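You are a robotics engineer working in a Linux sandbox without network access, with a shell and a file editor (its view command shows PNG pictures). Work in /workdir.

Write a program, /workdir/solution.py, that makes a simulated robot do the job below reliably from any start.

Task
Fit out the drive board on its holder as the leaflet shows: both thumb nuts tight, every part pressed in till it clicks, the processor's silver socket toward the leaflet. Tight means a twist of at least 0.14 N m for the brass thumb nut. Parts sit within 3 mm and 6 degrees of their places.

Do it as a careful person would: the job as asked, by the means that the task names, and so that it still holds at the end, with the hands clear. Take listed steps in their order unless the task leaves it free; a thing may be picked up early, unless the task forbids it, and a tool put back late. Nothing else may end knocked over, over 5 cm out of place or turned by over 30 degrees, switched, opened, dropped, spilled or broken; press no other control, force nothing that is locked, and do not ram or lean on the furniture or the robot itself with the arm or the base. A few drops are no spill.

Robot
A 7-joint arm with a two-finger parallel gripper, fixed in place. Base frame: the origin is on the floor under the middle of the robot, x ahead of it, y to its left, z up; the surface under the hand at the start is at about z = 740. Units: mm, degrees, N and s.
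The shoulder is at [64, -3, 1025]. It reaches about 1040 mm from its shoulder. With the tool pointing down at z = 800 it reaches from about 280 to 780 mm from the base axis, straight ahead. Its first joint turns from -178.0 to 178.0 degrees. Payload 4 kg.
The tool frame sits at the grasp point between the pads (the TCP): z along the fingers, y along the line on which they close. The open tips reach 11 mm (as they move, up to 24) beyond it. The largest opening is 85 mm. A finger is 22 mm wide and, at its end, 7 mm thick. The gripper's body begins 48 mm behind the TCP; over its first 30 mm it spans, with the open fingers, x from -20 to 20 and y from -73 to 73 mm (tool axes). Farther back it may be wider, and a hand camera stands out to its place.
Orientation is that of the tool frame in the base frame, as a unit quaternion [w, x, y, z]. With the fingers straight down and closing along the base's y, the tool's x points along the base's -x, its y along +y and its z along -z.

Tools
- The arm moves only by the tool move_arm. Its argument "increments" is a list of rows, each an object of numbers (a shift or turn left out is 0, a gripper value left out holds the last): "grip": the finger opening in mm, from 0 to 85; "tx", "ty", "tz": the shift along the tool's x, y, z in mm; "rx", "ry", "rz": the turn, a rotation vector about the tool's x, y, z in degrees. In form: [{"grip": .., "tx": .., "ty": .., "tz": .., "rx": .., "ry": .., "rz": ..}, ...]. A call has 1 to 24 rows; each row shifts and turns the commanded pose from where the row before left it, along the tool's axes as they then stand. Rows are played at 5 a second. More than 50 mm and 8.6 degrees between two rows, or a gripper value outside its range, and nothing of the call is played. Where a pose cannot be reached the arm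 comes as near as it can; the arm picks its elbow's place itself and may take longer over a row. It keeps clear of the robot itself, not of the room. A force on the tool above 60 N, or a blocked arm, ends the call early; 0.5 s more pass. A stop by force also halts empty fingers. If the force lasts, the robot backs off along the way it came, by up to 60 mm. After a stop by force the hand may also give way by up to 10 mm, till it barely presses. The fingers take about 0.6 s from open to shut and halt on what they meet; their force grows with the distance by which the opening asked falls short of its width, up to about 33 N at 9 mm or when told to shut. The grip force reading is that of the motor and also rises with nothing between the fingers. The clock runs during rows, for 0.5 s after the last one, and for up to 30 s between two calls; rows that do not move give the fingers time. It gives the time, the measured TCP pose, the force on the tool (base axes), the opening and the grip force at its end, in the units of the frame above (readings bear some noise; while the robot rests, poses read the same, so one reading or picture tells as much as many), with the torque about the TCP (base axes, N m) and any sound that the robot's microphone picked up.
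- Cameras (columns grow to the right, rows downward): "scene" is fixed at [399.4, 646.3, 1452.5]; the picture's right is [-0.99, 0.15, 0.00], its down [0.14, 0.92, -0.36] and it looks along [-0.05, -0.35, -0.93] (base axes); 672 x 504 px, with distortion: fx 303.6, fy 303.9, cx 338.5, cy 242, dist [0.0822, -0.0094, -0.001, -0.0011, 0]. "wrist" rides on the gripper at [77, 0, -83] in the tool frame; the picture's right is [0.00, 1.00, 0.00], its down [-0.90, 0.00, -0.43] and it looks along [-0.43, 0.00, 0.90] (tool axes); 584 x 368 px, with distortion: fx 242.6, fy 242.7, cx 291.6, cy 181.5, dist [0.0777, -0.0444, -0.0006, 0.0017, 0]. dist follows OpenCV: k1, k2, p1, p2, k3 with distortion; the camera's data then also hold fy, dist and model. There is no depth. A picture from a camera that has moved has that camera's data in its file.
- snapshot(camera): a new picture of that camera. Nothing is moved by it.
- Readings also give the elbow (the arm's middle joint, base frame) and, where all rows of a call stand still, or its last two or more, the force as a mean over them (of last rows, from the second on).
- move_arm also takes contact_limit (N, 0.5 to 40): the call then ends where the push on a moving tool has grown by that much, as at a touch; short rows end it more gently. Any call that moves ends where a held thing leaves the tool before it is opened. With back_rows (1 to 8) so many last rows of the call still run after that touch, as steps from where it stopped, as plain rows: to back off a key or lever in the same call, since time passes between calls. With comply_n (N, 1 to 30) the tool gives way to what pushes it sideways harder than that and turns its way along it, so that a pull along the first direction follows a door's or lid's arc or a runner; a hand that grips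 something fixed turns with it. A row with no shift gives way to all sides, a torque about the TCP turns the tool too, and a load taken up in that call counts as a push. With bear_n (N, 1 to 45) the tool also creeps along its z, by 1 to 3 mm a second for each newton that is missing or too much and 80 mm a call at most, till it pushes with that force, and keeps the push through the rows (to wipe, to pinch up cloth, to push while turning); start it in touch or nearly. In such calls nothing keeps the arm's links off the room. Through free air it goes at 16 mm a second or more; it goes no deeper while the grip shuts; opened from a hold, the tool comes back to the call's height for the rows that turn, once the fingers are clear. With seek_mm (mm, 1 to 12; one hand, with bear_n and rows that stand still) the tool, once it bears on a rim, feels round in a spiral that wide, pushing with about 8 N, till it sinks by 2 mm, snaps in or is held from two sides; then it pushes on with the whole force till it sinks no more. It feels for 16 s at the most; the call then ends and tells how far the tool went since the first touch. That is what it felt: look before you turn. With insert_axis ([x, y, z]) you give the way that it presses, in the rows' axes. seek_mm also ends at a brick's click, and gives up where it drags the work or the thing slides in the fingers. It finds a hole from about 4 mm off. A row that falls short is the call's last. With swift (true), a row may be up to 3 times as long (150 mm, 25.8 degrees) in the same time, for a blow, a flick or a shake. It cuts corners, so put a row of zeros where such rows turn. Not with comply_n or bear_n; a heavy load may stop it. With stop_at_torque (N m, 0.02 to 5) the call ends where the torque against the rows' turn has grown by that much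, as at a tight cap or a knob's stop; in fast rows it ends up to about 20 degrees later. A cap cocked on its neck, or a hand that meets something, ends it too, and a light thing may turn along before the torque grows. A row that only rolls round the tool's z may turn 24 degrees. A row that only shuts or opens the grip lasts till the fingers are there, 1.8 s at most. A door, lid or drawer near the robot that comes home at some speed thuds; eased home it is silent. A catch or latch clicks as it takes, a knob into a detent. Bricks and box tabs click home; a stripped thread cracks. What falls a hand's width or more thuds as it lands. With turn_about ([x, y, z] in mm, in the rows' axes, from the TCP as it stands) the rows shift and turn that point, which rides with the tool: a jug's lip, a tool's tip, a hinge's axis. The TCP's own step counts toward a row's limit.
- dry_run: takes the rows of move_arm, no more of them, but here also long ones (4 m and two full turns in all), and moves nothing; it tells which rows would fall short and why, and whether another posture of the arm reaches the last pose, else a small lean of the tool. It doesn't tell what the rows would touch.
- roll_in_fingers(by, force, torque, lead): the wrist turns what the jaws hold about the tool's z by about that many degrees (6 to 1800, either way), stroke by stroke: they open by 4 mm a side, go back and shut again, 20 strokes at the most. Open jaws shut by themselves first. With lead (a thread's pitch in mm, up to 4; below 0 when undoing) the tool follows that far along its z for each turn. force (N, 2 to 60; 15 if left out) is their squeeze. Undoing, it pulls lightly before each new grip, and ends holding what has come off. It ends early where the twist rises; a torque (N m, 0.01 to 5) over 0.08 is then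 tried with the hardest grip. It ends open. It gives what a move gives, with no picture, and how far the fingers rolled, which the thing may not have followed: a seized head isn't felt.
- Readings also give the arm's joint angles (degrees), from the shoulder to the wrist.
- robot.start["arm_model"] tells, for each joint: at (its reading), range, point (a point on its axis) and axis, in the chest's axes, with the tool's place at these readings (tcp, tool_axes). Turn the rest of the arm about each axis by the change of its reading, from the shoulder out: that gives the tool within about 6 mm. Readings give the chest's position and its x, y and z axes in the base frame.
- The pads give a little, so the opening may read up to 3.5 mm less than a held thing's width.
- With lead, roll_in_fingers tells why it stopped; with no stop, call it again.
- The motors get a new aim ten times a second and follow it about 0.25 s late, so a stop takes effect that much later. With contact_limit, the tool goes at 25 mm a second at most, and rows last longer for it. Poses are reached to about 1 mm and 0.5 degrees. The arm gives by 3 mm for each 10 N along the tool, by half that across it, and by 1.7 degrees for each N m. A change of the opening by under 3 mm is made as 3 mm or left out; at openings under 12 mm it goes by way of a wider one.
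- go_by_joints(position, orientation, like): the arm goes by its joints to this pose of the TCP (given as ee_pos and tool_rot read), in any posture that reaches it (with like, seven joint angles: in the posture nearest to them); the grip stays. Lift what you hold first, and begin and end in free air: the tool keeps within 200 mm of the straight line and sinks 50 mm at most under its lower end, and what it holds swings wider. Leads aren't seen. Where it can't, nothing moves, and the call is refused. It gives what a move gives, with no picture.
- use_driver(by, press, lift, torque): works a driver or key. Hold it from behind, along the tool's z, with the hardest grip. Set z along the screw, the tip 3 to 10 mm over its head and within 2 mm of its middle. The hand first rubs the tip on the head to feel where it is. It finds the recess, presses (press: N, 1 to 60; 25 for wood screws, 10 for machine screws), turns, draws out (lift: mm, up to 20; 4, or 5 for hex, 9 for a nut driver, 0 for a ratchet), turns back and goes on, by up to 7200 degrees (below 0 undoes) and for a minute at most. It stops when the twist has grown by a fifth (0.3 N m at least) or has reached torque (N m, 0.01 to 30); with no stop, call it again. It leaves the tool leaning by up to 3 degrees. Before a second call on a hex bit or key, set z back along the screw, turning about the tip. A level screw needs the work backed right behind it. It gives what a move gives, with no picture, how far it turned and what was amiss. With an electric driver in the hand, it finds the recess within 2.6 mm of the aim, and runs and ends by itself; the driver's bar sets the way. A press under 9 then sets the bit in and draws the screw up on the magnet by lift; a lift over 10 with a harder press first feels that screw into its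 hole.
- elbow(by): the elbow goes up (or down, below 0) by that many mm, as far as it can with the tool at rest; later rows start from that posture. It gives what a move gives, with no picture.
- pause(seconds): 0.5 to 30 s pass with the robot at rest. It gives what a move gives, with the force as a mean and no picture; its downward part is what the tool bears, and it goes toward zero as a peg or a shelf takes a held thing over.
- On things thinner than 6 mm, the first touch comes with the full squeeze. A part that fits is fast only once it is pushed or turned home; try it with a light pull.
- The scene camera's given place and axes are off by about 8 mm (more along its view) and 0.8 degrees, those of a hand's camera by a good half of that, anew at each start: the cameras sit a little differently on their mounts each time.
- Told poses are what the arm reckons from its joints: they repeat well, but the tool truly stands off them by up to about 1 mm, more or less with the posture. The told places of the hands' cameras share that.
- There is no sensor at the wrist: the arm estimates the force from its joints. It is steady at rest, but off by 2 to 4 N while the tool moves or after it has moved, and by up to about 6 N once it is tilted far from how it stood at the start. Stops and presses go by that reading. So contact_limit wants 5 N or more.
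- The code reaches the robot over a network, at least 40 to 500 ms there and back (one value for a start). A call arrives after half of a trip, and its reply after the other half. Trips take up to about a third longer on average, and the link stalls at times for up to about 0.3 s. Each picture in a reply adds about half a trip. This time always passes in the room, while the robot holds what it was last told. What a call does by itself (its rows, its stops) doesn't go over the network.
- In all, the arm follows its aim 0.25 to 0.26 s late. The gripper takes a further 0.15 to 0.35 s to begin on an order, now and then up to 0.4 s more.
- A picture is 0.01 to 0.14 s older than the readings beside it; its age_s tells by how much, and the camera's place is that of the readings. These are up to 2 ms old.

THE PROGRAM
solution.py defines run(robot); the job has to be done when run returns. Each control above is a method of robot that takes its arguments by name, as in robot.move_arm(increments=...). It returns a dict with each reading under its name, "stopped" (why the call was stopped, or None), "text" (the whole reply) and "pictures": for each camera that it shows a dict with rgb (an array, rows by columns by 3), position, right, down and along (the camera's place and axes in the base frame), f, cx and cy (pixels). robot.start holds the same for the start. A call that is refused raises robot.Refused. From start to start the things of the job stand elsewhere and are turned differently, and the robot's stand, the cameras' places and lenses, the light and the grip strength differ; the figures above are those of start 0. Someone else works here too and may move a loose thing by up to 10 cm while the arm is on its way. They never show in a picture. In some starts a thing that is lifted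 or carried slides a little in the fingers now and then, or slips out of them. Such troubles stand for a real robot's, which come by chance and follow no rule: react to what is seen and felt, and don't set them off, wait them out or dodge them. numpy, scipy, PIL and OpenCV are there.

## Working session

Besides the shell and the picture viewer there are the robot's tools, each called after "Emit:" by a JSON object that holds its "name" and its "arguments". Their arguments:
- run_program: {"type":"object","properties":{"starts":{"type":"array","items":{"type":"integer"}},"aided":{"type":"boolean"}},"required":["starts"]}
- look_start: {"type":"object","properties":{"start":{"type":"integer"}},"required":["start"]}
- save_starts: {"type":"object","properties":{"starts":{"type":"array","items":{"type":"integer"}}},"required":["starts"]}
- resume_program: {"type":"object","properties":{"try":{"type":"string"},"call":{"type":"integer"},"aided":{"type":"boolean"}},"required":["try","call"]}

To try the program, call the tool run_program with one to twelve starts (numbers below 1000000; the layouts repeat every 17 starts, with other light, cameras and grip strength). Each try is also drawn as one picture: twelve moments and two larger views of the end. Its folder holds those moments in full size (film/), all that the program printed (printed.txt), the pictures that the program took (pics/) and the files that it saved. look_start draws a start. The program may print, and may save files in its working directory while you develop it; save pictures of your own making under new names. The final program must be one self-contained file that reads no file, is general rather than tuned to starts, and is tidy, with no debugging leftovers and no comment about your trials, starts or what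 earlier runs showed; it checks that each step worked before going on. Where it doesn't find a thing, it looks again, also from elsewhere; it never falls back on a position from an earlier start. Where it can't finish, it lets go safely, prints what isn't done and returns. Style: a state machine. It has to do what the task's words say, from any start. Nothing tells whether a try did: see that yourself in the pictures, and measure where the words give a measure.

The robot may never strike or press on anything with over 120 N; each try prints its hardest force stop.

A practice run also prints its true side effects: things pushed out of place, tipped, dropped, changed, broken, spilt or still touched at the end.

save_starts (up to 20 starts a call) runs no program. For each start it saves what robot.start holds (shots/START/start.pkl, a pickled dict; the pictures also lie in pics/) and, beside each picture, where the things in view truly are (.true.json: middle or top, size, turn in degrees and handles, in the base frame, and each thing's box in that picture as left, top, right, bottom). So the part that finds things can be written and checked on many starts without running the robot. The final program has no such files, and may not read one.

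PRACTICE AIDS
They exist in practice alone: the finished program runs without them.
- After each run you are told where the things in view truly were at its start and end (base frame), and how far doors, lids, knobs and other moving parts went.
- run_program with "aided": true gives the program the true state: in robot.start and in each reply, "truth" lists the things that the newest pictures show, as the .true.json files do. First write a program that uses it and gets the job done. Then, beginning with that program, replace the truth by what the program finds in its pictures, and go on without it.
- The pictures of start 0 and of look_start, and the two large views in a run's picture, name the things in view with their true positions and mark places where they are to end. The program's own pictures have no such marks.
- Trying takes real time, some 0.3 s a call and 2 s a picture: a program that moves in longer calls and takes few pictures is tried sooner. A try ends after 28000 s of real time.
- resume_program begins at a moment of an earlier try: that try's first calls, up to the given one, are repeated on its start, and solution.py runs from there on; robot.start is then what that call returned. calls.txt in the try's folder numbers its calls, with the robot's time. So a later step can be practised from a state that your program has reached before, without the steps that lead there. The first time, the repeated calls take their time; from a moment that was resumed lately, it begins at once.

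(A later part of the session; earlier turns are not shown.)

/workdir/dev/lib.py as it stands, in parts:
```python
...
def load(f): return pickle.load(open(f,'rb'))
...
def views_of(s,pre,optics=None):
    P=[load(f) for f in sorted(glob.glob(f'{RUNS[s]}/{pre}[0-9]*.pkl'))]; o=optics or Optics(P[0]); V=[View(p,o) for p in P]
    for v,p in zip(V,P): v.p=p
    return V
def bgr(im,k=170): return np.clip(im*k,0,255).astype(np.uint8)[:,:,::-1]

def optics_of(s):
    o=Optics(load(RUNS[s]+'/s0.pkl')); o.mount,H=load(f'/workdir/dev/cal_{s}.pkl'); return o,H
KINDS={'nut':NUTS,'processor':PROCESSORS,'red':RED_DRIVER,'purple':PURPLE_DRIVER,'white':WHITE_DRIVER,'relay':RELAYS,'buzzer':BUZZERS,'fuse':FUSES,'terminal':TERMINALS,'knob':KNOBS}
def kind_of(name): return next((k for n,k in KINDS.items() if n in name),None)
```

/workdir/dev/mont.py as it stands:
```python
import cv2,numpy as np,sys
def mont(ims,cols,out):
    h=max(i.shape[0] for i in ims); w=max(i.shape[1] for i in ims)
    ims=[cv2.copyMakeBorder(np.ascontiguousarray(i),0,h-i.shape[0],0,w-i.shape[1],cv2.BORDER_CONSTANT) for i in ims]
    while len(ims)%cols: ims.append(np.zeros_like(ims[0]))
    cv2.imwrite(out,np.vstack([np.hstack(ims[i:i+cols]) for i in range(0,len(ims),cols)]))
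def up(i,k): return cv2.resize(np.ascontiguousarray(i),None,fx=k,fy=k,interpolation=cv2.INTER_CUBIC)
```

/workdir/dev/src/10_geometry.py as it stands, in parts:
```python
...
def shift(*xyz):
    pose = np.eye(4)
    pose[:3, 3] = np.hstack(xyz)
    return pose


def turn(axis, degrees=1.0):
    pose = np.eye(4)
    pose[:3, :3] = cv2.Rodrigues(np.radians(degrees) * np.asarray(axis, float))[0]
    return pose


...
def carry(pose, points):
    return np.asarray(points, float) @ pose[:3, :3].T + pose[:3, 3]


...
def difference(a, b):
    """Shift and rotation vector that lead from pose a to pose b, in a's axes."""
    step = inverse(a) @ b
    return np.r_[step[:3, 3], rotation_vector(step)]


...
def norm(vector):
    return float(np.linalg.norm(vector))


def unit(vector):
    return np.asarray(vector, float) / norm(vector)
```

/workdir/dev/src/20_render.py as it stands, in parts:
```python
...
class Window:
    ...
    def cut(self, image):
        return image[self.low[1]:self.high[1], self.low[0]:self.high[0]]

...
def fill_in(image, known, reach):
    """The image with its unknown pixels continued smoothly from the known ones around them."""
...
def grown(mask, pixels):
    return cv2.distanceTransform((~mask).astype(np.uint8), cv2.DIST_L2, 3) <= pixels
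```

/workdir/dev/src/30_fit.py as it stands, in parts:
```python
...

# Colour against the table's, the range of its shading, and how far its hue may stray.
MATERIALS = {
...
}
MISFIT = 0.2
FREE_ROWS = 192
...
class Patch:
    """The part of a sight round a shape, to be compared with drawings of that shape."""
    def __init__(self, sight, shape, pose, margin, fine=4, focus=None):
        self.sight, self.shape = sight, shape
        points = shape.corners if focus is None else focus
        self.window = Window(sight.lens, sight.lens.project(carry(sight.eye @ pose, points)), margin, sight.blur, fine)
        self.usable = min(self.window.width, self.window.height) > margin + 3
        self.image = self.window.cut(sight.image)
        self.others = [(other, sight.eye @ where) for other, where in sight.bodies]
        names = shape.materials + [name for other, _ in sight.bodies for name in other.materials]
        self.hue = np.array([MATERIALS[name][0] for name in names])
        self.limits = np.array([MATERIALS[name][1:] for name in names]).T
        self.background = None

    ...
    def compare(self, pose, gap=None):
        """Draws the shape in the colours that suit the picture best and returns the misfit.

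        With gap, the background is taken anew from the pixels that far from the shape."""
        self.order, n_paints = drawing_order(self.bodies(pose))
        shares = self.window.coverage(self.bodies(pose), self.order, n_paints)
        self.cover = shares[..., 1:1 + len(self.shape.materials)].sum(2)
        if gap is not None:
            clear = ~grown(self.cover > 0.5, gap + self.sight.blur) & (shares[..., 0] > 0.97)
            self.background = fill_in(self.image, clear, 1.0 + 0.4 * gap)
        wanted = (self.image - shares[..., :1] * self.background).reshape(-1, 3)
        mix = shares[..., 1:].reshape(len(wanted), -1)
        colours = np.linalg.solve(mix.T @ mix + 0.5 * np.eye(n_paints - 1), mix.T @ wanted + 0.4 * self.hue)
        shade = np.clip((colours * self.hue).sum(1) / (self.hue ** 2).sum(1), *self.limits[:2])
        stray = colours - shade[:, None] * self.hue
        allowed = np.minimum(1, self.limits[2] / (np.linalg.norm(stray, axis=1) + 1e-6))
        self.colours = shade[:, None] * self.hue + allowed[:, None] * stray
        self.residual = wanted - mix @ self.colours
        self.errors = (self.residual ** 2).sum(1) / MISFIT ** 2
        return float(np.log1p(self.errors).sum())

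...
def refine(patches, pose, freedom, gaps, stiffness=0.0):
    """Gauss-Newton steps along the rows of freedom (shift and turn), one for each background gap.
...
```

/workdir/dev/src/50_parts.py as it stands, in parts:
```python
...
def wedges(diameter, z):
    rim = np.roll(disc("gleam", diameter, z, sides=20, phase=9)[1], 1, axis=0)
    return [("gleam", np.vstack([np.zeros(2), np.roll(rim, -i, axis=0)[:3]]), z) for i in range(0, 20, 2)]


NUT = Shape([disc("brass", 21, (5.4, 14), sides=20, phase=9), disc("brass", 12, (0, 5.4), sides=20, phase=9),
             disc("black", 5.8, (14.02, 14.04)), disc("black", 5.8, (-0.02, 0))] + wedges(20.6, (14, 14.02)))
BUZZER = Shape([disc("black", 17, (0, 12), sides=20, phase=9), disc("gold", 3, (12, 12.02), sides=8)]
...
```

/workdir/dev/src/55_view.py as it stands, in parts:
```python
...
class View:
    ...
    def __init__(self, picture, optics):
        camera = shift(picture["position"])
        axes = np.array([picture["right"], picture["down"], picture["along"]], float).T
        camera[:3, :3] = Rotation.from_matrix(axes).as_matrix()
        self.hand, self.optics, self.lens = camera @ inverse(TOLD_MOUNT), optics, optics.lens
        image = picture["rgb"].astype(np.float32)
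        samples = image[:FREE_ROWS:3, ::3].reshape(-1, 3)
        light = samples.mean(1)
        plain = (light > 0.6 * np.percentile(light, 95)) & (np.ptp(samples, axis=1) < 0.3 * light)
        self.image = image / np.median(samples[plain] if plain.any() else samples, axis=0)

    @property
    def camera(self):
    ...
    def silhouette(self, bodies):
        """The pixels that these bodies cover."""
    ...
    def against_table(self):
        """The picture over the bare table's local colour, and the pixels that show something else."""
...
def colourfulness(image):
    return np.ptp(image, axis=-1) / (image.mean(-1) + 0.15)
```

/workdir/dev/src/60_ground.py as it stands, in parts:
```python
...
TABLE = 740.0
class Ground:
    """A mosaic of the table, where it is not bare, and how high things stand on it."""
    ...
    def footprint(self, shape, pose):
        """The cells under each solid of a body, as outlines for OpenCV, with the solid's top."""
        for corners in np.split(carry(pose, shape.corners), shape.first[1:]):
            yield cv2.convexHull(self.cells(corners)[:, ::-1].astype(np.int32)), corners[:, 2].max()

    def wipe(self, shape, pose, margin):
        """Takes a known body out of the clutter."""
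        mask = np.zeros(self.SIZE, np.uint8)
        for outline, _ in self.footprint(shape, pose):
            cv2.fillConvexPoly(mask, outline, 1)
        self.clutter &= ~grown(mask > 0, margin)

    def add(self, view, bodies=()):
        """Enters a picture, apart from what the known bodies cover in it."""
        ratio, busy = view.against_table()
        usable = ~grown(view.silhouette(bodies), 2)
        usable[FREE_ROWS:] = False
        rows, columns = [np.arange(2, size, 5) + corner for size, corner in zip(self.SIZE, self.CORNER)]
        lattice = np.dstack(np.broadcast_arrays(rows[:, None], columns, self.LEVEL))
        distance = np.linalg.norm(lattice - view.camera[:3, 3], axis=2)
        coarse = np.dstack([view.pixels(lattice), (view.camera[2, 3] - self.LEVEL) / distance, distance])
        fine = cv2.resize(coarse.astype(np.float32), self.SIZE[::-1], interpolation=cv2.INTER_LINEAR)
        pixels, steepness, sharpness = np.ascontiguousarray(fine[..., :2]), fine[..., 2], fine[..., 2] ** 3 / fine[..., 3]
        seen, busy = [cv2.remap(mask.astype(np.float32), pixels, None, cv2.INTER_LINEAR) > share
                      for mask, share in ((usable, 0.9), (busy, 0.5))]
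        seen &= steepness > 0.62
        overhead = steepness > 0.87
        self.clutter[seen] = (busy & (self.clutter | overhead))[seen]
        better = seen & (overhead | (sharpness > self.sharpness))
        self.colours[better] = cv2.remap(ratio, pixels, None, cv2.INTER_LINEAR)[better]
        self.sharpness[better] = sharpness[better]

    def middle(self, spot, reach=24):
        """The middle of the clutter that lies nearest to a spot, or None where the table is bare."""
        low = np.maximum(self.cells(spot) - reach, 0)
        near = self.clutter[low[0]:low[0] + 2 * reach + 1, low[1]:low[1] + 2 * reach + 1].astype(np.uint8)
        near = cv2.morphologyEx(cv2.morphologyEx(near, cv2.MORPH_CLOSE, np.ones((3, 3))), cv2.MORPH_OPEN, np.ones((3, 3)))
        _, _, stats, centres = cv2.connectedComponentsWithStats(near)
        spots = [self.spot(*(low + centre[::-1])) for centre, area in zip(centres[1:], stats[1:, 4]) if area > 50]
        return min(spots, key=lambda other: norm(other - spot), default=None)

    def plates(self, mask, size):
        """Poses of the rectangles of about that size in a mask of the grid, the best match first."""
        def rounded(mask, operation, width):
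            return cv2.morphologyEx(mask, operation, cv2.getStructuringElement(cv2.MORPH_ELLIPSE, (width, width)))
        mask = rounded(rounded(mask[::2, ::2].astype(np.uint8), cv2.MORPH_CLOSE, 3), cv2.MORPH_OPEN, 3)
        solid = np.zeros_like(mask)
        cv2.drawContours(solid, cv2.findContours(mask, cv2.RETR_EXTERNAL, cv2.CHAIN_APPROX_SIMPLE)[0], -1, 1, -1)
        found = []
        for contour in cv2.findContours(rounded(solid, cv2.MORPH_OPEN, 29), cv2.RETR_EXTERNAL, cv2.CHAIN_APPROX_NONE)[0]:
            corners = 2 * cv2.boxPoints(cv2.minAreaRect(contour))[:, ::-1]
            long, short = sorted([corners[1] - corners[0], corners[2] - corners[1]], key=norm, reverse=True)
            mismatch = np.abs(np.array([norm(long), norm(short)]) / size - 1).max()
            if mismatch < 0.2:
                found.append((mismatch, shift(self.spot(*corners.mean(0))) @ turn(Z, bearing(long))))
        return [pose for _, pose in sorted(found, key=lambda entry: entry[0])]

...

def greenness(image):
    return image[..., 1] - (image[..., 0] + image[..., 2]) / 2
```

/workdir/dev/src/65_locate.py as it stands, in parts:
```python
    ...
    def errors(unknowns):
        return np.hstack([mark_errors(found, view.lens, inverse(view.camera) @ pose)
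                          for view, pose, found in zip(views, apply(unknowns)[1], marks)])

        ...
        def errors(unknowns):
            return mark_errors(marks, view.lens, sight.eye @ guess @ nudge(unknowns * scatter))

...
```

```bash
cd /workdir/dev; python3 - <<'E'
f=open('src/30_fit.py').read()
a=f.index('# Colour against'); b=f.index('MISFIT = ')
f=f[:a]+'''# Colour against the table's; least shade of a flank and of a face that looks up; greatest shade; how far the hue may stray.
MATERIALS = {
    "brass": ((0.80, 0.56, 0.14), 0.1, 0.5, 2.2, 0.15),
    "gleam": ((0.95, 0.73, 0.27), 0.2, 0.55, 1.9, 0.4),
    "gold": ((0.80, 0.72, 0.52), 0.4, 0.7, 1.7, 0.15),
    "pin": ((0.90, 0.76, 0.43), 0.2, 0.55, 1.8, 0.15),
    "solder": ((1.2, 1.1, 1.15), 0.2, 0.6, 1.7, 0.25),
    "steel": ((1.0, 1.0, 1.0), 0.15, 0.4, 1.9, 0.06),
    "black": ((0.25, 0.25, 0.24), 0.1, 0.1, 1.7, 0.04),
    "rubber": ((0.25, 0.25, 0.25), 0.1, 0.1, 3.5, 0.05),
    "grey": ((0.74, 0.74, 0.75), 0.25, 0.75, 1.4, 0.04),
    "white": ((1.0, 1.0, 0.97), 0.25, 0.65, 1.7, 0.05),
    "red": ((0.88, 0.25, 0.23), 0.2, 0.6, 1.4, 0.14),
    "purple": ((0.54, 0.30, 0.78), 0.2, 0.6, 1.4, 0.12),
    "blue": ((0.42, 0.50, 0.75), 0.3, 0.6, 1.4, 0.14),
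    "orange": ((1.14, 0.63, 0.36), 0.3, 0.7, 1.4, 0.15),
    "yellow": ((1.2, 1.0, 0.38), 0.3, 0.7, 1.3, 0.17),
    "green": ((0.42, 0.80, 0.49), 0.25, 0.7, 1.4, 0.1),
    "board": ((0.12, 0.42, 0.2), 0.3, 0.3, 2.0, 0.2),
}
'''+f[b:]
f=f.replace('''        self.limits = np.array([MATERIALS[name][1:] for name in names]).T
''','''        self.dimmest, self.dimmest_up, self.brightest, self.stray = np.array([MATERIALS[name][1:] for name in names]).T
        self.upness = np.hstack([np.zeros(len(shape.materials))] + [other.normals @ where[2, :3] for other, where in sight.bodies])
''')
f=f.replace('''        shade = np.clip((colours * self.hue).sum(1) / (self.hue ** 2).sum(1), *self.limits[:2])
''','''        self.upness[:len(self.shape.materials)] = self.shape.normals @ pose[2, :3]
        shade = np.clip((colours * self.hue).sum(1) / (self.hue ** 2).sum(1),
                        np.interp(self.upness, (0.2, 1), (0, 1)) * (self.dimmest_up - self.dimmest) + self.dimmest, self.brightest)
''').replace("self.limits[2] /","self.stray /")
f=f.replace('''        if gap is not None:
            clear = ~grown(self.cover > 0.5, gap + self.sight.blur) & (shares[..., 0] > 0.97)
''','''        self.open = shares[..., 0] > 0.97
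        if gap is not None:
            clear = ~grown(self.cover > 0.5, gap + self.sight.blur) & self.open
''')
open('src/30_fit.py','w').write(f)
p=open('src/50_parts.py').read().replace("wedges(20.6","wedges(21"); open('src/50_parts.py','w').write(p)
v=open('src/55_view.py').read()
v=v.replace('''        self.image = image / np.median(samples[plain] if plain.any() else samples, axis=0)
''','''        self.image = image / np.median(samples[plain] if plain.any() else samples, axis=0)
        self.ratio, self.busy = self.against_table()
''')
open('src/55_view.py','w').write(v)
g=open('src/60_ground.py').read()
g=g.replace("        ratio, busy = view.against_table()\n","").replace("(busy, 0.5))]","(view.busy, 0.5))]").replace("cv2.remap(ratio,","cv2.remap(view.ratio,")
open('src/60_ground.py','w').write(g)
E
cat > src/66_recognise.py <<'E'
# ---------------------------------------------------------------------------
# Recognising a part on the table
# ---------------------------------------------------------------------------

FLAT = np.eye(6)[[0, 1, 5]]
Match = namedtuple("Match", "flaw kind pose")


def freedom_on_table(kind, pose):
    return FLAT[:2] if kind.turns == 0 and abs(pose[2, 2]) > 0.99 else FLAT


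def surroundings(sight, shape, spot, radius, fine):
    cube = np.array(list(itertools.product((-radius, radius), (-radius, radius), (0, 20))))
    return Patch(sight, shape, shift(spot), 3, fine, cube)


def polish(views, bodies, kind, pose):
    """Fits a part that rests on the table to the views."""
    patches = [Patch(view.sight(bodies), kind.shape, pose, 11) for view in views]
    patches = [patch for patch in patches if patch.usable]
    return refine(patches, pose, freedom_on_table(kind, pose), (4, 3, 2.5, 2, 1.5, 1.5))[0] if patches else pose


def judge(views, bodies, spot, entries):
    """Matches for (kind, pose) entries, the best first. The flaw is the share of the thing's look left unexplained."""
    misfits, bare = np.zeros(len(entries)), 1.0
    for view in views:
        patches = [surroundings(view.sight(bodies), kind.shape, spot, 27, 3) for kind, _ in entries]
        first = patches[0]
        if not first.usable:
            return []
        covered = first.window.cut(view.silhouette([(kind.shape, pose) for kind, pose in entries]))
        first.compare(shift(spot + 2000 * X), 0)
        busy = first.window.cut(view.busy) & first.open
        background = fill_in(first.image, first.open & ~grown(covered | busy, 2.5), 2.5)
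        _, labels = cv2.connectedComponents((covered | busy).astype(np.uint8))
        region = grown(np.isin(labels, labels[covered]), 2).ravel()

        def misfit(patch, pose):
            patch.background = background
            patch.compare(pose)
            return np.log1p(patch.errors[region]).sum()

        bare += misfit(first, shift(spot + 2000 * X))
        misfits += [misfit(patch, pose) for patch, (_, pose) in zip(patches, entries)]
    return sorted((Match(misfit / bare, *entry) for misfit, entry in zip(misfits, entries)), key=lambda match: match.flaw)


def likely_poses(view, bodies, kind, spot, rests, count):
    """The poses of a part of that kind, lying near the spot on one of these sides, that suit the picture best."""
    sight = view.sight(bodies)
    soft = sight._replace(image=cv2.GaussianBlur(sight.image, (0, 0), 1.4), blur=np.hypot(sight.blur, 1.4))
    patch = surroundings(soft, kind.shape, spot, norm(kind.shape.high - kind.shape.low) / 2 + 3, 2)
    if not patch.usable:
        return []
    patch.background = fill_in(patch.window.cut(sight.image), ~grown(patch.window.cut(view.busy), 2), 4)
    found = []
    for rest in rests:
        span = 360 if abs(rest[2, 2]) < 0.99 else 360 // kind.turns if kind.turns else 1
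        trials = []
        for yaw in range(0, span, 30):
            pose = shift(spot) @ turn(Z, yaw) @ rest
            pose, _ = refine([patch], pose, freedom_on_table(kind, pose), (None,) * 4)
            trials.append((patch.compare(pose), pose))
        distinct = []
        for _, pose in sorted(trials, key=lambda trial: trial[0]):
            if len(distinct) < count and all(norm(difference(pose, other)[3:]) > 25 for other in distinct):
                distinct.append(pose)
        found += [(kind, polish([view], bodies, kind, pose)) for pose in distinct]
    return found


E
cat > v6.py <<'E'
from lib import *
res=[]; T=load('targets.pkl'); part=int(sys.argv[1]); only=sys.argv[2:]
for s in range(part,17,2):
    o,H=optics_of(s); C=views_of(s,'c',o)
    for (s_,i,name,spot,c,b,p0) in T:
        if s_!=s or (only and not any(n in name for n in only)): continue
        k=kind_of(name); v=C[i]
        near=[x for x in [(HOLDER,H),(BOARD,b)] if norm(x[1][:2,3]-spot[:2])<150]
        t0=time.time(); E=likely_poses(v,near,k,spot,k.rests[:1],3)+likely_poses(v,near,k,spot,k.rests[1:],1); dt=time.time()-t0
        for n,k2 in KINDS.items():
            if k2 is not k and (n in ('buzzer','knob') or np.random.rand()<0.3): E+=likely_poses(v,near,k2,spot,k2.rests[:1],1)
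        M=judge([v],near,spot,E)
        right=[m for m in M if m.kind is k and m.pose[2,:3]@k.rests[0][2,:3]>0.99 and norm(carry(m.pose,k.shape.middle)[:2]-c[:2])<2.2 and (k not in(PROCESSORS,TERMINALS) or norm(difference(m.pose,p0)[3:])<20)]
        wr=[m for m in M if m.kind is k and not any(m is r for r in right)]
        res.append((s,k.name,i,right[0].flaw if right else 9,(wr[0].flaw,int(np.argmax([r[2,:3]@wr[0].pose[2,:3] for r in k.rests]))),{m.kind.name:m.flaw for m in M[::-1] if m.kind is not k},dt,right[0].pose if right else None,c))
pickle.dump(res,open(f'r{part}.pkl','wb'))
E
cat > v7.py <<'E'
from lib import *
R=load('r0.pkl')+load('r1.pkl')
for k in KINDS.values():
    r=[x for x in R if x[1]==k.name]
    if not r: continue
    D=np.array([carry(x[7],k.shape.middle)-x[8] for x in r if x[7] is not None])
    print(k.name,len(r),np.median(D,0),D.std(0),'flaw',np.percentile([x[3] for x in r],[0,50,90,100]),'t',round(np.mean([x[6] for x in r]),1))
    print('   other rest',[(x[0],round(x[3],2),round(x[4][0],2),x[4][1]) for x in sorted(r,key=lambda x:x[4][0]/x[3])[:4]])
    print('   as wrong  ',sorted((round(x[5][k.name],2),x[1],x[0],round(x[3],2)) for x in R if k.name in x[5])[:3])
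E
export OMP_NUM_THREADS=1; time (python3 v6.py 0 &  python3 v6.py 1; wait); python3 v7.py | sed 's/np.float64//g'
```

```text
thumb nut 32 [-0.14 -0.19 -0.05] [0.33 0.36 0.23] flaw [0.08 0.24 0.3  0.49] t 1.0
   other rest [(13, (0.29), (0.31), 3), (15, (0.27), (0.31), 3), (9, (0.22), (0.25), 3), (3, (0.3), (0.35), 1)]
   as wrong   [((0.35), 'knob', 2, (0.17)), ((0.37), 'knob', 3, (0.17)), ((0.37), 'terminal block', 2, (0.14))]
processor 17 [-0.19 -0.07 -0.07] [0.42 0.3  0.24] flaw [0.31 0.43 0.52 0.6 ] t 2.4
   other rest [(11, (0.6), (0.88), 0), (0, (0.55), (0.87), 0), (5, (0.5), (0.91), 0), (1, (0.5), (0.92), 0)]
   as wrong   [((0.79), 'buzzer', 4, (0.24)), ((0.81), 'purple driver', 9, (0.37)), ((0.82), 'terminal block', 3, (0.29))]
red driver 17 [-0.05 -0.36  0.31] [0.4  0.42 0.24] flaw [0.29 0.37 0.45 0.52] t 1.4
   other rest [(1, (0.52), (0.73), 3), (6, (0.42), (0.59), 3), (14, (0.44), (0.62), 2), (13, (0.42), (0.6), 3)]
   as wrong   [((0.53), 'purple driver', 6, (0.39)), ((0.54), 'buzzer', 7, (0.1)), ((0.56), 'thumb nut', 7, (0.25))]
purple driver 11 [-0.27 -0.2   0.28] [0.29 0.25 0.21] flaw [0.33 0.4  0.47 0.49] t 1.3
   other rest [(4, (0.47), (0.62), 2), (3, (0.45), (0.66), 2), (11, (0.41), (0.59), 2), (2, (0.49), (0.71), 2)]
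   as wrong   [((0.42), 'red driver', 8, (0.29)), ((0.44), 'red driver', 7, (0.3)), ((0.47), 'red driver', 16, (0.32))]
white driver 13 [ 0.26 -0.31  0.38] [0.49 0.38 0.2 ] flaw [0.34 0.51 0.55 0.64] t 1.4
   other rest [(6, (0.55), (0.75), 0), (0, (0.64), (0.86), 2), (2, (0.52), (0.75), 2), (5, (0.51), (0.73), 2)]
   as wrong   [((0.45), 'buzzer', 0, (0.2)), ((0.49), 'purple driver', 9, (0.37)), ((0.49), 'red driver', 8, (0.29))]
relay 15 [ 0.05 -0.22 -0.42] [0.32 0.32 0.26] flaw [0.25 0.3  0.39 0.39] t 0.9
   other rest [(16, (0.33), (0.27), 0), (7, (0.26), (0.25), 0), (10, (0.38), (0.36), 0), (14, (0.25), (0.24), 0)]
   as wrong   [((0.37), 'thumb nut', 1, (0.11)), ((0.38), 'thumb nut', 0, (0.13)), ((0.39), 'thumb nut', 6, (0.15))]
buzzer 15 [ 0.01 -0.16 -0.06] [0.38 0.39 0.24] flaw [0.04 0.18 0.21 0.24] t 0.4
   other rest [(0, (0.2), (0.25), 2), (4, (0.24), (0.32), 2), (3, (0.17), (0.23), 2), (1, (0.22), (0.32), 2)]
   as wrong   [((0.4), 'knob', 0, (0.16)), ((0.4), 'knob', 3, (0.17)), ((0.4), 'knob', 5, (0.06))]
fuse 17 [-0.13 -0.17  0.28] [0.52 0.39 0.83] flaw [0.22 0.29 0.45 0.55] t 0.6
   other rest [(12, (0.29), (0.21), 0), (6, (0.36), (0.3), 0), (3, (0.47), (0.41), 0), (1, (0.28), (0.26), 0)]
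   as wrong   [((0.48), 'relay', 14, (0.25)), ((0.49), 'thumb nut', 1, (0.11)), ((0.49), 'thumb nut', 10, (0.09))]
terminal block 33 [-0.02 -0.08 -0.09] [0.38 0.4  0.24] flaw [0.11 0.15 0.24 0.33] t 1.8
   other rest [(15, (0.33), (0.4), 2), (3, (0.29), (0.36), 2), (8, (0.27), (0.37), 2), (5, (0.24), (0.35), 2)]
   as wrong   [((0.59), 'buzzer', 16, (0.2)), ((0.62), 'buzzer', 10, (0.16)), ((0.62), 'red driver', 10, (0.34))]
knob 16 [-0.26 -0.22 -0.07] [0.38 0.37 0.25] flaw [0.06 0.18 0.25 0.28] t 0.3
   other rest [(1, (0.24), (0.52), 2), (14, (0.25), (0.55), 2), (8, (0.28), (0.61), 2), (12, (0.21), (0.51), 2)]
   as wrong   [((0.18), 'buzzer', 7, (0.1)), ((0.22), 'buzzer', 6, (0.04)), ((0.23), 'buzzer', 3, (0.17))]
real	3m35.351s
user	6m28.152s
sys	0m0.860s
```

```bash
cd /workdir/dev; sed -i 's/first.open \& ~grown(covered | busy, 2.5), 2.5)/first.open \& ~grown(busy, 1.5), 2.5)/' src/66_recognise.py
export OMP_NUM_THREADS=1; time (python3 v6.py 0 relay fuse knob buzzer &  python3 v6.py 1 relay fuse knob buzzer; wait); python3 v7.py | sed 's/np.float64//g'
cat > v8.py <<'E'
from lib import *
R=load('r0.pkl')+load('r1.pkl'); ims=[]
for n in ('relay','fuse'):
  for x in sorted([x for x in R if n in x[1]],key=lambda x:x[4][0]/x[3])[:5]:
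    s=x[0]; o,H=optics_of(s); v=views_of(s,'c',o)[x[2]]; k=KINDS[n]
    p=Patch(v.sight([(HOLDER,H)]),k.shape,x[7],9); p.compare(x[7],3); h,w=p.image.shape[:2]
    ims.append(up(bgr(np.vstack([p.image,p.image-p.residual.reshape(h,w,3),p.image*(1-p.window.cut(v.busy)[...,None])])),3))
mont(ims,10,'a.png')
E
python3 v8.py
```

```text
relay 15 [ 0.05 -0.22 -0.42] [0.32 0.32 0.26] flaw [0.12 0.19 0.23 0.27] t 0.9
   other rest [(8, (0.14), (0.15), 0), (11, (0.17), (0.18), 0), (7, (0.15), (0.16), 0), (10, (0.27), (0.31), 0)]
   as wrong   [((0.64), 'fuse', 11, (0.23)), ((0.65), 'fuse', 7, (0.14)), ((0.71), 'fuse', 5, (0.15))]
buzzer 15 [ 0.01 -0.16 -0.06] [0.38 0.39 0.24] flaw [0.02 0.04 0.09 0.13] t 0.4
   other rest [(4, (0.13), (0.21), 2), (0, (0.09), (0.16), 2), (11, (0.08), (0.16), 2), (3, (0.04), (0.09), 2)]
   as wrong   [((0.37), 'knob', 3, (0.03)), ((0.4), 'knob', 12, (0.05)), ((0.41), 'knob', 1, (0.06))]
fuse 17 [-0.13 -0.17  0.28] [0.52 0.39 0.83] flaw [0.14 0.18 0.29 0.43] t 0.6
   other rest [(14, (0.43), (0.36), 0), (3, (0.28), (0.24), 0), (12, (0.16), (0.16), 0), (6, (0.17), (0.17), 0)]
   as wrong   [((0.38), 'relay', 8, (0.14)), ((0.47), 'relay', 1, (0.19)), ((0.48), 'relay', 12, (0.18))]
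knob 16 [-0.26 -0.22 -0.07] [0.38 0.37 0.25] flaw [0.03 0.06 0.08 0.09] t 0.3
   other rest [(4, (0.09), (0.56), 2), (15, (0.08), (0.55), 1), (11, (0.08), (0.62), 2), (13, (0.08), (0.59), 2)]
   as wrong   [((0.15), 'buzzer', 3, (0.04)), ((0.16), 'buzzer', 7, (0.02)), ((0.18), 'buzzer', 5, (0.03))]
real	0m49.934s
user	1m35.567s
sys	0m0.483s
```

View /workdir/dev/a.png

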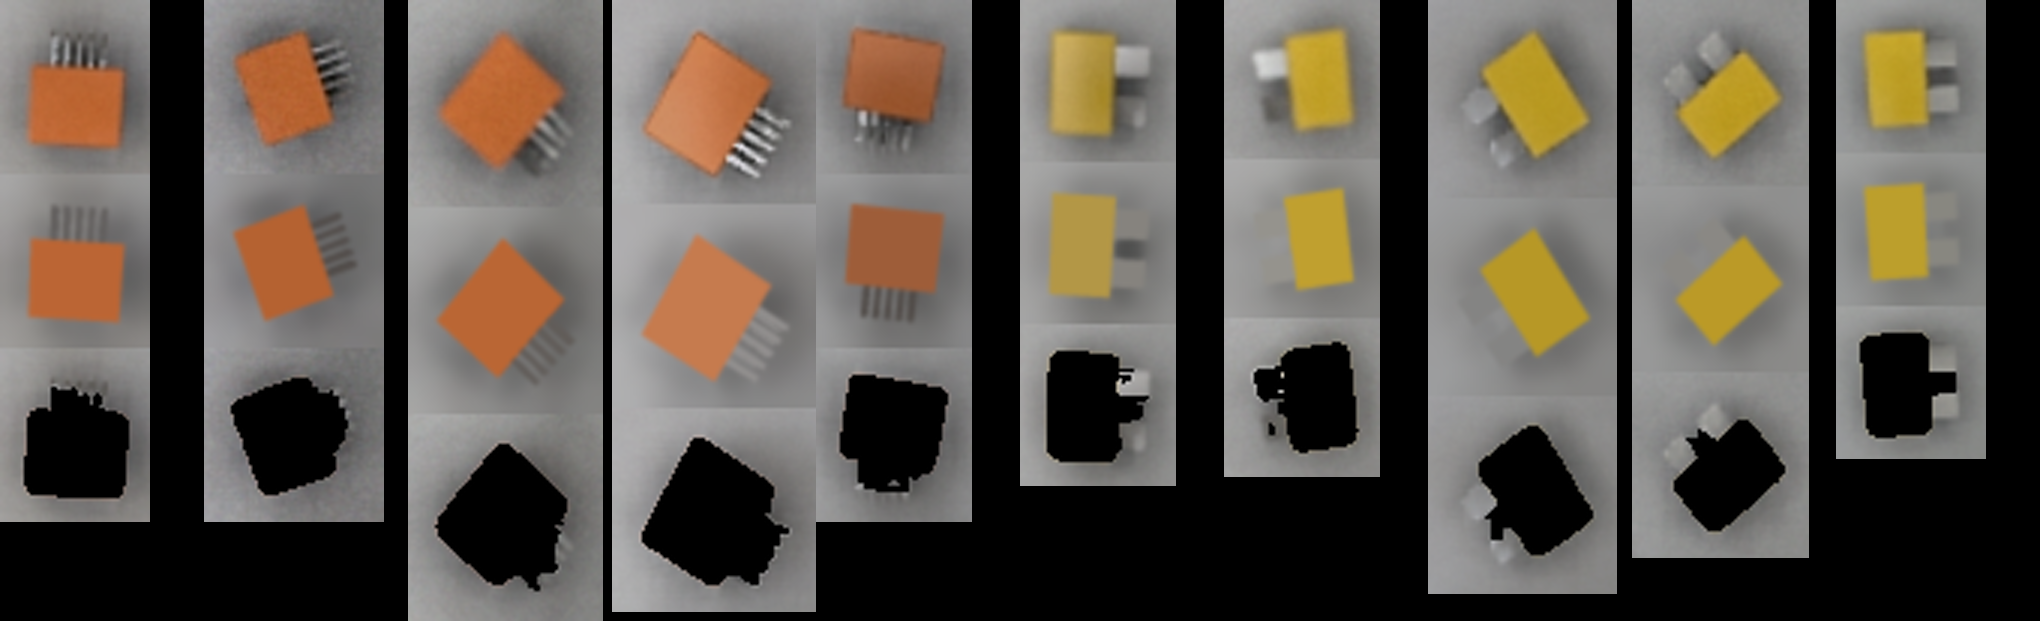

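```bash
cd /workdir/dev; python3 - <<'E'
s=open('src/66_recognise.py').read()
a=s.index('def judge'); b=s.index('def likely_poses')
s=s[:a]+'''def judge(views, bodies, spot, entries):
    """Matches for (kind, pose) entries, the best first.

    The flaw is the share of the thing's colours left unexplained, plus the share of its detail outside the outline."""
    flaws, away = np.zeros(len(entries)), shift(spot + 2000 * X)
    for view in views:
        patches = [surroundings(view.sight(bodies), kind.shape, spot, 27, 3) for kind, _ in entries]
        first = patches[0]
        if not first.usable:
            return []
        first.compare(away, 0)
        covered = first.window.cut(view.silhouette([(kind.shape, pose) for kind, pose in entries]))
        busy = first.window.cut(view.busy) & first.open
        background = fill_in(first.image, first.open & ~grown(busy, 1.5), 2.5)
        _, labels = cv2.connectedComponents((covered | busy).astype(np.uint8))
        region = grown(np.isin(labels, labels[covered]), 2)
        grey = first.image.mean(2)
        detail = np.clip(abs(cv2.GaussianBlur(grey, (0, 0), 0.7) - cv2.GaussianBlur(grey, (0, 0), 1.8)) - 0.012, 0, 0.03)
        detail *= region & ~grown(~first.open, 2)

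        def misfit(patch, pose):
            patch.background = background
            patch.compare(pose)
            return np.log1p(patch.errors[region.ravel()]).sum()

        bare = misfit(first, away) + 1
        for index, (patch, (_, pose)) in enumerate(zip(patches, entries)):
            flaws[index] += misfit(patch, pose) / bare + detail[~grown(patch.cover > 0.3, 2)].sum() / (detail.sum() + 0.1)
    return sorted((Match(flaw / len(views), *entry) for flaw, entry in zip(flaws, entries)), key=lambda match: match.flaw)


'''+s[b:]
open('src/66_recognise.py','w').write(s)
E
export OMP_NUM_THREADS=1; time (python3 v6.py 0 &  python3 v6.py 1 ; wait); python3 v7.py | sed 's/np.float64//g'
```

```text
thumb nut 32 [-0.14 -0.19 -0.05] [0.33 0.36 0.23] flaw [0.08 0.16 0.27 0.48] t 1.0
   other rest [(13, (0.16), (0.19), 3), (15, (0.24), (0.31), 3), (9, (0.13), (0.17), 3), (10, (0.37), (0.5), 1)]
   as wrong   [((0.25), 'buzzer', 0, (0.17)), ((0.45), 'buzzer', 4, (0.23)), ((0.47), 'buzzer', 9, (0.15))]
processor 17 [-0.19 -0.07 -0.07] [0.42 0.3  0.24] flaw [0.19 0.41 0.51 0.59] t 2.4
   other rest [(11, (0.59), (1.01), 3), (0, (0.55), (1.08), 0), (12, (0.45), (1.04), 3), (5, (0.48), (1.15), 0)]
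   as wrong   [((1.14), 'terminal block', 6, (0.12)), ((1.17), 'buzzer', 14, (0.29)), ((1.17), 'terminal block', 3, (0.13))]
red driver 17 [-0.05 -0.36  0.31] [0.4  0.42 0.24] flaw [0.28 0.34 0.43 0.46] t 1.4
   other rest [(14, (0.43), (0.83), 3), (6, (0.41), (0.83), 3), (3, (0.35), (0.72), 3), (11, (0.3), (0.62), 3)]
   as wrong   [((0.45), 'purple driver', 1, (0.32)), ((0.6), 'purple driver', 12, (0.33)), ((0.61), 'thumb nut', 14, (0.11))]
purple driver 11 [-0.27 -0.2   0.28] [0.29 0.25 0.21] flaw [0.3  0.38 0.44 0.49] t 1.3
   other rest [(4, (0.44), (0.91), 2), (11, (0.41), (0.85), 1), (2, (0.49), (1.05), 2), (6, (0.38), (0.83), 3)]
   as wrong   [((0.47), 'red driver', 7, (0.28)), ((0.63), 'buzzer', 14, (0.29)), ((0.64), 'white driver', 5, (0.45))]
white driver 13 [ 0.26 -0.31  0.38] [0.49 0.38 0.2 ] flaw [0.36 0.49 0.56 0.59] t 1.5
   other rest [(6, (0.57), (0.95), 0), (0, (0.59), (1.11), 0), (2, (0.54), (1.05), 2), (10, (0.5), (0.99), 2)]
   as wrong   [((0.52), 'purple driver', 3, (0.37)), ((0.55), 'red driver', 9, (0.31)), ((0.61), 'red driver', 2, (0.35))]
relay 15 [ 0.05 -0.22 -0.42] [0.32 0.32 0.26] flaw [0.15 0.23 0.31 0.32] t 0.9
   other rest [(5, (0.32), (0.75), 2), (9, (0.25), (0.6), 1), (0, (0.3), (0.73), 2), (16, (0.23), (0.57), 2)]
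   as wrong   [((0.45), 'thumb nut', 7, (0.1)), ((0.47), 'thumb nut', 14, (0.12)), ((0.5), 'thumb nut', 4, (0.15))]
buzzer 15 [ 0.01 -0.16 -0.06] [0.38 0.39 0.24] flaw [0.12 0.16 0.21 0.29] t 0.4
   other rest [(14, (0.29), (0.44), 2), (0, (0.17), (0.26), 2), (4, (0.23), (0.42), 2), (3, (0.16), (0.3), 2)]
   as wrong   [((0.39), 'knob', 3, (0.03)), ((0.41), 'knob', 12, (0.05)), ((0.42), 'knob', 1, (0.07))]
fuse 17 [-0.13 -0.17  0.28] [0.52 0.39 0.83] flaw [0.21 0.25 0.38 0.49] t 0.6
   other rest [(14, (0.49), (0.8), 0), (11, (0.35), (0.68), 0), (12, (0.22), (0.45), 0), (3, (0.36), (0.74), 0)]
   as wrong   [((0.64), 'thumb nut', 14, (0.11)), ((0.67), 'thumb nut', 1, (0.12)), ((0.71), 'relay', 15, (0.2))]
terminal block 33 [-0.02 -0.08 -0.09] [0.38 0.4  0.24] flaw [0.08 0.14 0.2  0.25] t 1.9
   other rest [(15, (0.25), (0.36), 2), (3, (0.21), (0.31), 2), (9, (0.2), (0.33), 2), (0, (0.17), (0.29), 2)]
   as wrong   [((0.72), 'red driver', 8, (0.31)), ((0.75), 'purple driver', 9, (0.3)), ((0.76), 'red driver', 10, (0.35))]
knob 16 [-0.26 -0.22 -0.07] [0.38 0.37 0.25] flaw [0.03 0.07 0.11 0.12] t 0.3
   other rest [(15, (0.12), (0.6), 1), (4, (0.11), (0.58), 2), (11, (0.12), (0.65), 2), (13, (0.08), (0.6), 2)]
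   as wrong   [((0.16), 'buzzer', 3, (0.16)), ((0.17), 'buzzer', 7, (0.15)), ((0.19), 'buzzer', 5, (0.15))]
real	3m41.657s
user	6m40.198s
sys	0m0.530s
```

```bash
cd /workdir/dev; sed -i 's/detail\[~grown(patch.cover > 0.3, 2)\]/detail[~grown(patch.cover > 0.3, 3)]/; s/region = grown(np.isin(labels, labels\[covered\]), 2)/region = grown(np.isin(labels, labels[covered]), 2.5)/' src/66_recognise.py
python3 - <<'E'
s=open('src/60_ground.py').read()
s=s.replace('''    def plates(self''','''    def candidates(self, colour, zone):
        """Spots within the zone where something small has that material's colour, the likeliest first."""
        light = self.colours.mean(2)
        if colour in ("black", "white"):
            alike = np.clip((0.75 - light) / 0.2, 0, 1) * np.clip((0.35 - colourfulness(self.colours)) / 0.2, 0, 1)
        else:
            hue = np.divide(MATERIALS[colour][0], np.mean(MATERIALS[colour][0])) - 1
            tint = (self.colours / (light[..., None] + 0.03) - light[..., None] / (light[..., None] + 0.03)) / norm(hue)
            along = tint @ unit(hue).astype(np.float32)
            across = (tint ** 2).sum(2) / np.maximum(along, 0.01) ** 2 - 1
            alike = np.clip(along / 0.6, 0, 1) ** 2 * np.exp(-across / 0.06) * np.exp(-np.maximum(along - 1.5, 0) ** 2 / 0.3)
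        score = cv2.GaussianBlur((alike * (self.clutter & zone)).astype(np.float32), (0, 0), 6)
        peaks = np.argwhere((score > 0.03) & (score >= cv2.dilate(score, np.ones((25, 25)))))
        bulky = grown(self.bulky(), 6)
        ranked = sorted(map(tuple, peaks), key=lambda cell: -score[cell] * (0.1 if bulky[cell] else 1))
        return [self.spot(*cell) for cell in ranked]

    def bulky(self):
        """The clutter that is too large to be loose parts."""
        joined_up = cv2.morphologyEx(self.clutter.astype(np.uint8), cv2.MORPH_CLOSE, np.ones((4, 4)))
        _, labels, stats, _ = cv2.connectedComponentsWithStats(joined_up)
        return (stats[:, 4] > 2000)[labels] & self.clutter

    def plates(self''')
open('src/60_ground.py','w').write(s)
E
cat > v10.py <<'E'
from lib import *
T=load('targets.pkl'); import collections; ranks=collections.defaultdict(list); ims=[]
for s in range(17):
    o,H=optics_of(s); g=Ground(); b=[t for t in T if t[0]==s][0][5]; bodies=[(HOLDER,H),(BOARD,b)]
    for v in views_of(s,'s',o): g.add(v,bodies)
    g.wipe(HOLDER,H,3); g.wipe(BOARD,b,3)
    gx,gy=np.meshgrid(np.arange(1000)+100,np.arange(1400)-500,indexing='ij'); zone=(gx<H[0,3]+225)&(np.hypot(gx-H[0,3],gy-H[1,3])<480)&(g.sharpness>0)
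    for k in KINDS.values():
        t0=time.time(); c=g.candidates(k.colour,zone); dt=time.time()-t0
        for t in T:
            if t[0]==s and kind_of(t[2]) is k: ranks[k.name].append(next((i for i,x in enumerate(c) if norm(x[:2]-t[4][:2])<16),-1))
    if s in (4,9,15): im=bgr(g.colours).copy(); im[g.bulky()]//=2; im[cv2.morphologyEx(g.clutter.astype(np.uint8),cv2.MORPH_GRADIENT,np.ones((2,2)))>0]=(0,0,255); ims.append(cv2.resize(im[100:900,150:1250],None,fx=.55,fy=.55,interpolation=cv2.INTER_AREA))
for k,r in ranks.items(): print(k,r)
print(dt); mont(ims,3,'a.png')
E
python3 v10.py
```

```text
thumb nut [-1, 2, 4, 7, 3, 14, 5, 13, 5, 4, 2, 3, 2, 2, 1, 3, 1, 4, 2, 1, 3, 4, 4, 3, 1, 13, 2, 1, 0, 1, 1, 3]
processor [13, 0, 0, 0, 18, 2, 1, 0, 1, 0, -1, 9, 1, 0, 0, 0, 0]
red driver [2, 25, 7, 20, 6, 11, 6, 4, 2, 8, 3, 4, 4, 5, 5, 3, 5]
white driver [4, 3, 3835, 487, 4155, -1, 5, 139, 4, 3, 3885, 3, 1878]
relay [0, 1, 28, 4, 2, 1, 1, 3, 1, 2, 1, 1, 1, 1, 1]
buzzer [2253, 0, 1, 0, 0, 1, 1, 0, 2, 0, 1, 1, 0, 0, 1]
fuse [2, 2, 3, 8, 1, 6, 5, 4, 4, 2, 3, 4, 4, 2, 3, 2, 10]
terminal block [1, 0, 1, 0, 0, 1, 0, 1, 1, 0, 1, 0, 1, 0, 2, 1, 0, 1, 0, 0, 1, 1, 0, 1, 2, 1, 0, 0, 1, 0, 1, 1, 0]
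knob [1, 2, 0, 2, 2, 1, 2, 2, 1, 1, 1, 2, 2, 1, 1, 2]
purple driver [4, 2, 4, 3, 0, 16, 0, 1, 1, 0, 1]
0.2112443447113037
```

View /workdir/dev/a.png

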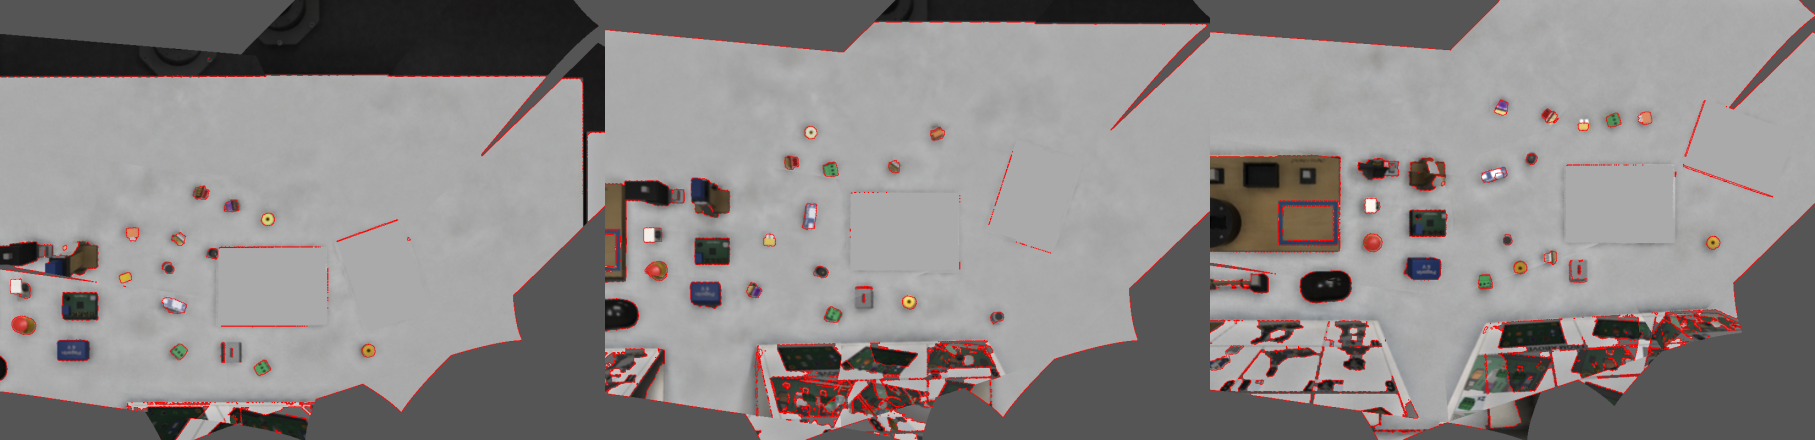

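```bash
cd /workdir/dev; python3 - <<'E'
s=open('src/60_ground.py').read()
a=s.index('    def middle(self'); b=s.index('    def plates(self')
s=s[:a]+'''    def bulky(self):
        """The clutter that is too large to be loose parts."""
        solid = cv2.morphologyEx(self.clutter.astype(np.uint8), cv2.MORPH_CLOSE, np.ones((3, 3)))
        solid = cv2.morphologyEx(solid, cv2.MORPH_OPEN, np.ones((5, 5)))
        _, labels, stats, _ = cv2.connectedComponentsWithStats(solid)
        return (stats[:, 4] > 1700)[labels] & (solid > 0)

    def candidates(self, colour, zone):
        """Spots within the zone where something small lies, those with that material's colour first."""
        weight = (0.1 + likeness(self.colours, colour)) * (self.clutter & (self.sharpness > 0))
        score = cv2.GaussianBlur(weight, (0, 0), 6) - 1.5 * cv2.blur(weight, (61, 61))
        peaks = np.argwhere((score > 0.02) & (score >= cv2.dilate(score, np.ones((29, 29)))) & zone)
        bulky = grown(self.bulky(), 12)
        ranked = sorted(map(tuple, peaks), key=lambda cell: -score[cell] * (0.1 if bulky[cell] else 1))
        return [self.spot(*cell) for cell in ranked]

    def middle(self, spot, colour, radius):
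        """The middle of the thing that lies at or near a spot, or None where the table is bare."""
        low = np.maximum(self.cells(spot) - 40, 0)
        near = np.s_[low[0]:low[0] + 81, low[1]:low[1] + 81]
        clutter = cv2.morphologyEx(self.clutter[near].astype(np.uint8), cv2.MORPH_CLOSE, np.ones((3, 3)))
        _, labels, stats, _ = cv2.connectedComponentsWithStats(cv2.morphologyEx(clutter, cv2.MORPH_OPEN, np.ones((3, 3))))
        cells, centre = np.argwhere((labels > 0) & (stats[:, 4] > 50)[labels]), self.cells(spot) - low
        distances = np.linalg.norm(cells - centre, axis=1)
        if not (distances < 20).any():
            return None
        centre = cells[distances.argmin()]
        cells = np.argwhere(labels == labels[tuple(centre)])
        weights = 1 + 0.5 * likeness(self.colours[near], colour)[tuple(cells.T)]
        for _ in range(10):
            centre = np.average(cells, 0, weights * (np.linalg.norm(cells - centre, axis=1) < radius) + 1e-9)
        return self.spot(*(low + centre))

    def heights(self, bodies):
        """How high things may stand over each cell."""
        solid = cv2.morphologyEx(self.clutter.astype(np.uint8), cv2.MORPH_OPEN, np.ones((3, 3)))
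        heights = TABLE + np.where(self.bulky(), 100, 23 * solid).astype(np.float32)
        tops = [entry for shape, pose in bodies for entry in self.footprint(shape, pose)]
        known = np.zeros_like(heights)
        for outline, top in sorted(tops, key=lambda entry: entry[1]):
            cv2.fillConvexPoly(known, outline, top + 1)
        return np.maximum(heights, known)

'''+s[b:]
s=s.replace('''def greenness''','''def likeness(image, material):
    """From 0 to 1, how well each pixel goes with a material's hue. Glare and shade change little of that."""
    light = image.mean(2)
    if material in ("black", "white"):
        return np.clip((0.75 - light) / 0.2, 0, 1) * np.clip((0.35 - colourfulness(image)) / 0.2, 0, 1)
    hue = np.float32(MATERIALS[material][0])
    tint, wanted = image - light[..., None], hue - hue.mean()
    strength = np.linalg.norm(tint, axis=2) + 1e-6
    agreement = tint @ wanted / (strength * norm(wanted))
    return np.exp((agreement - 1) / 0.03) * np.clip(strength / (0.5 * norm(wanted)), 0, 1) ** 2


def greenness''')
open('src/60_ground.py','w').write(s)
E
python3 v10.py
```

```text
thumb nut [1, 0, 1, 2, 0, 4, 0, 5, 0, 1, 0, 0, 1, 0, 1, 1, 0, 0, 1, 0, 0, 1, 1, 0, 0, 3, 1, 0, 0, 1, 0, 1]
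processor [1, 0, 0, 1, 0, 0, 0, 0, 0, 0, 0, 1, 0, 0, 0, 0, 0]
red driver [1, 1, 0, 1, 1, 1, 1, 1, 1, 1, 0, 1, 0, 1, 1, 1, 1]
white driver [8, 3, 4, 6, 7, 11, 6, 5, 5, 6, 6, 4, 10]
relay [0, 0, 0, 0, 0, 0, 0, 0, 0, 0, 0, 0, 0, 0, 0]
buzzer [1, 0, 1, 0, 0, 1, 1, 0, 1, 0, 0, 1, 0, 0, 1]
fuse [2, 2, 2, 2, 1, 2, 2, 2, 1, 1, 2, 2, 2, 1, 2, 2, 2]
terminal block [1, 0, 1, 0, 1, 0, 1, 0, 0, 1, 0, 1, 0, 1, 0, 1, 0, 0, 1, 1, 0, 0, 1, 1, 0, 1, 0, 1, 0, 0, 1, 1, 0]
knob [2, 2, 1, 2, 2, 1, 2, 2, 1, 2, 1, 2, 2, 1, 1, 2]
purple driver [0, 0, 0, 0, 0, 0, 0, 0, 0, 0, 0]
0.19913506507873535
```

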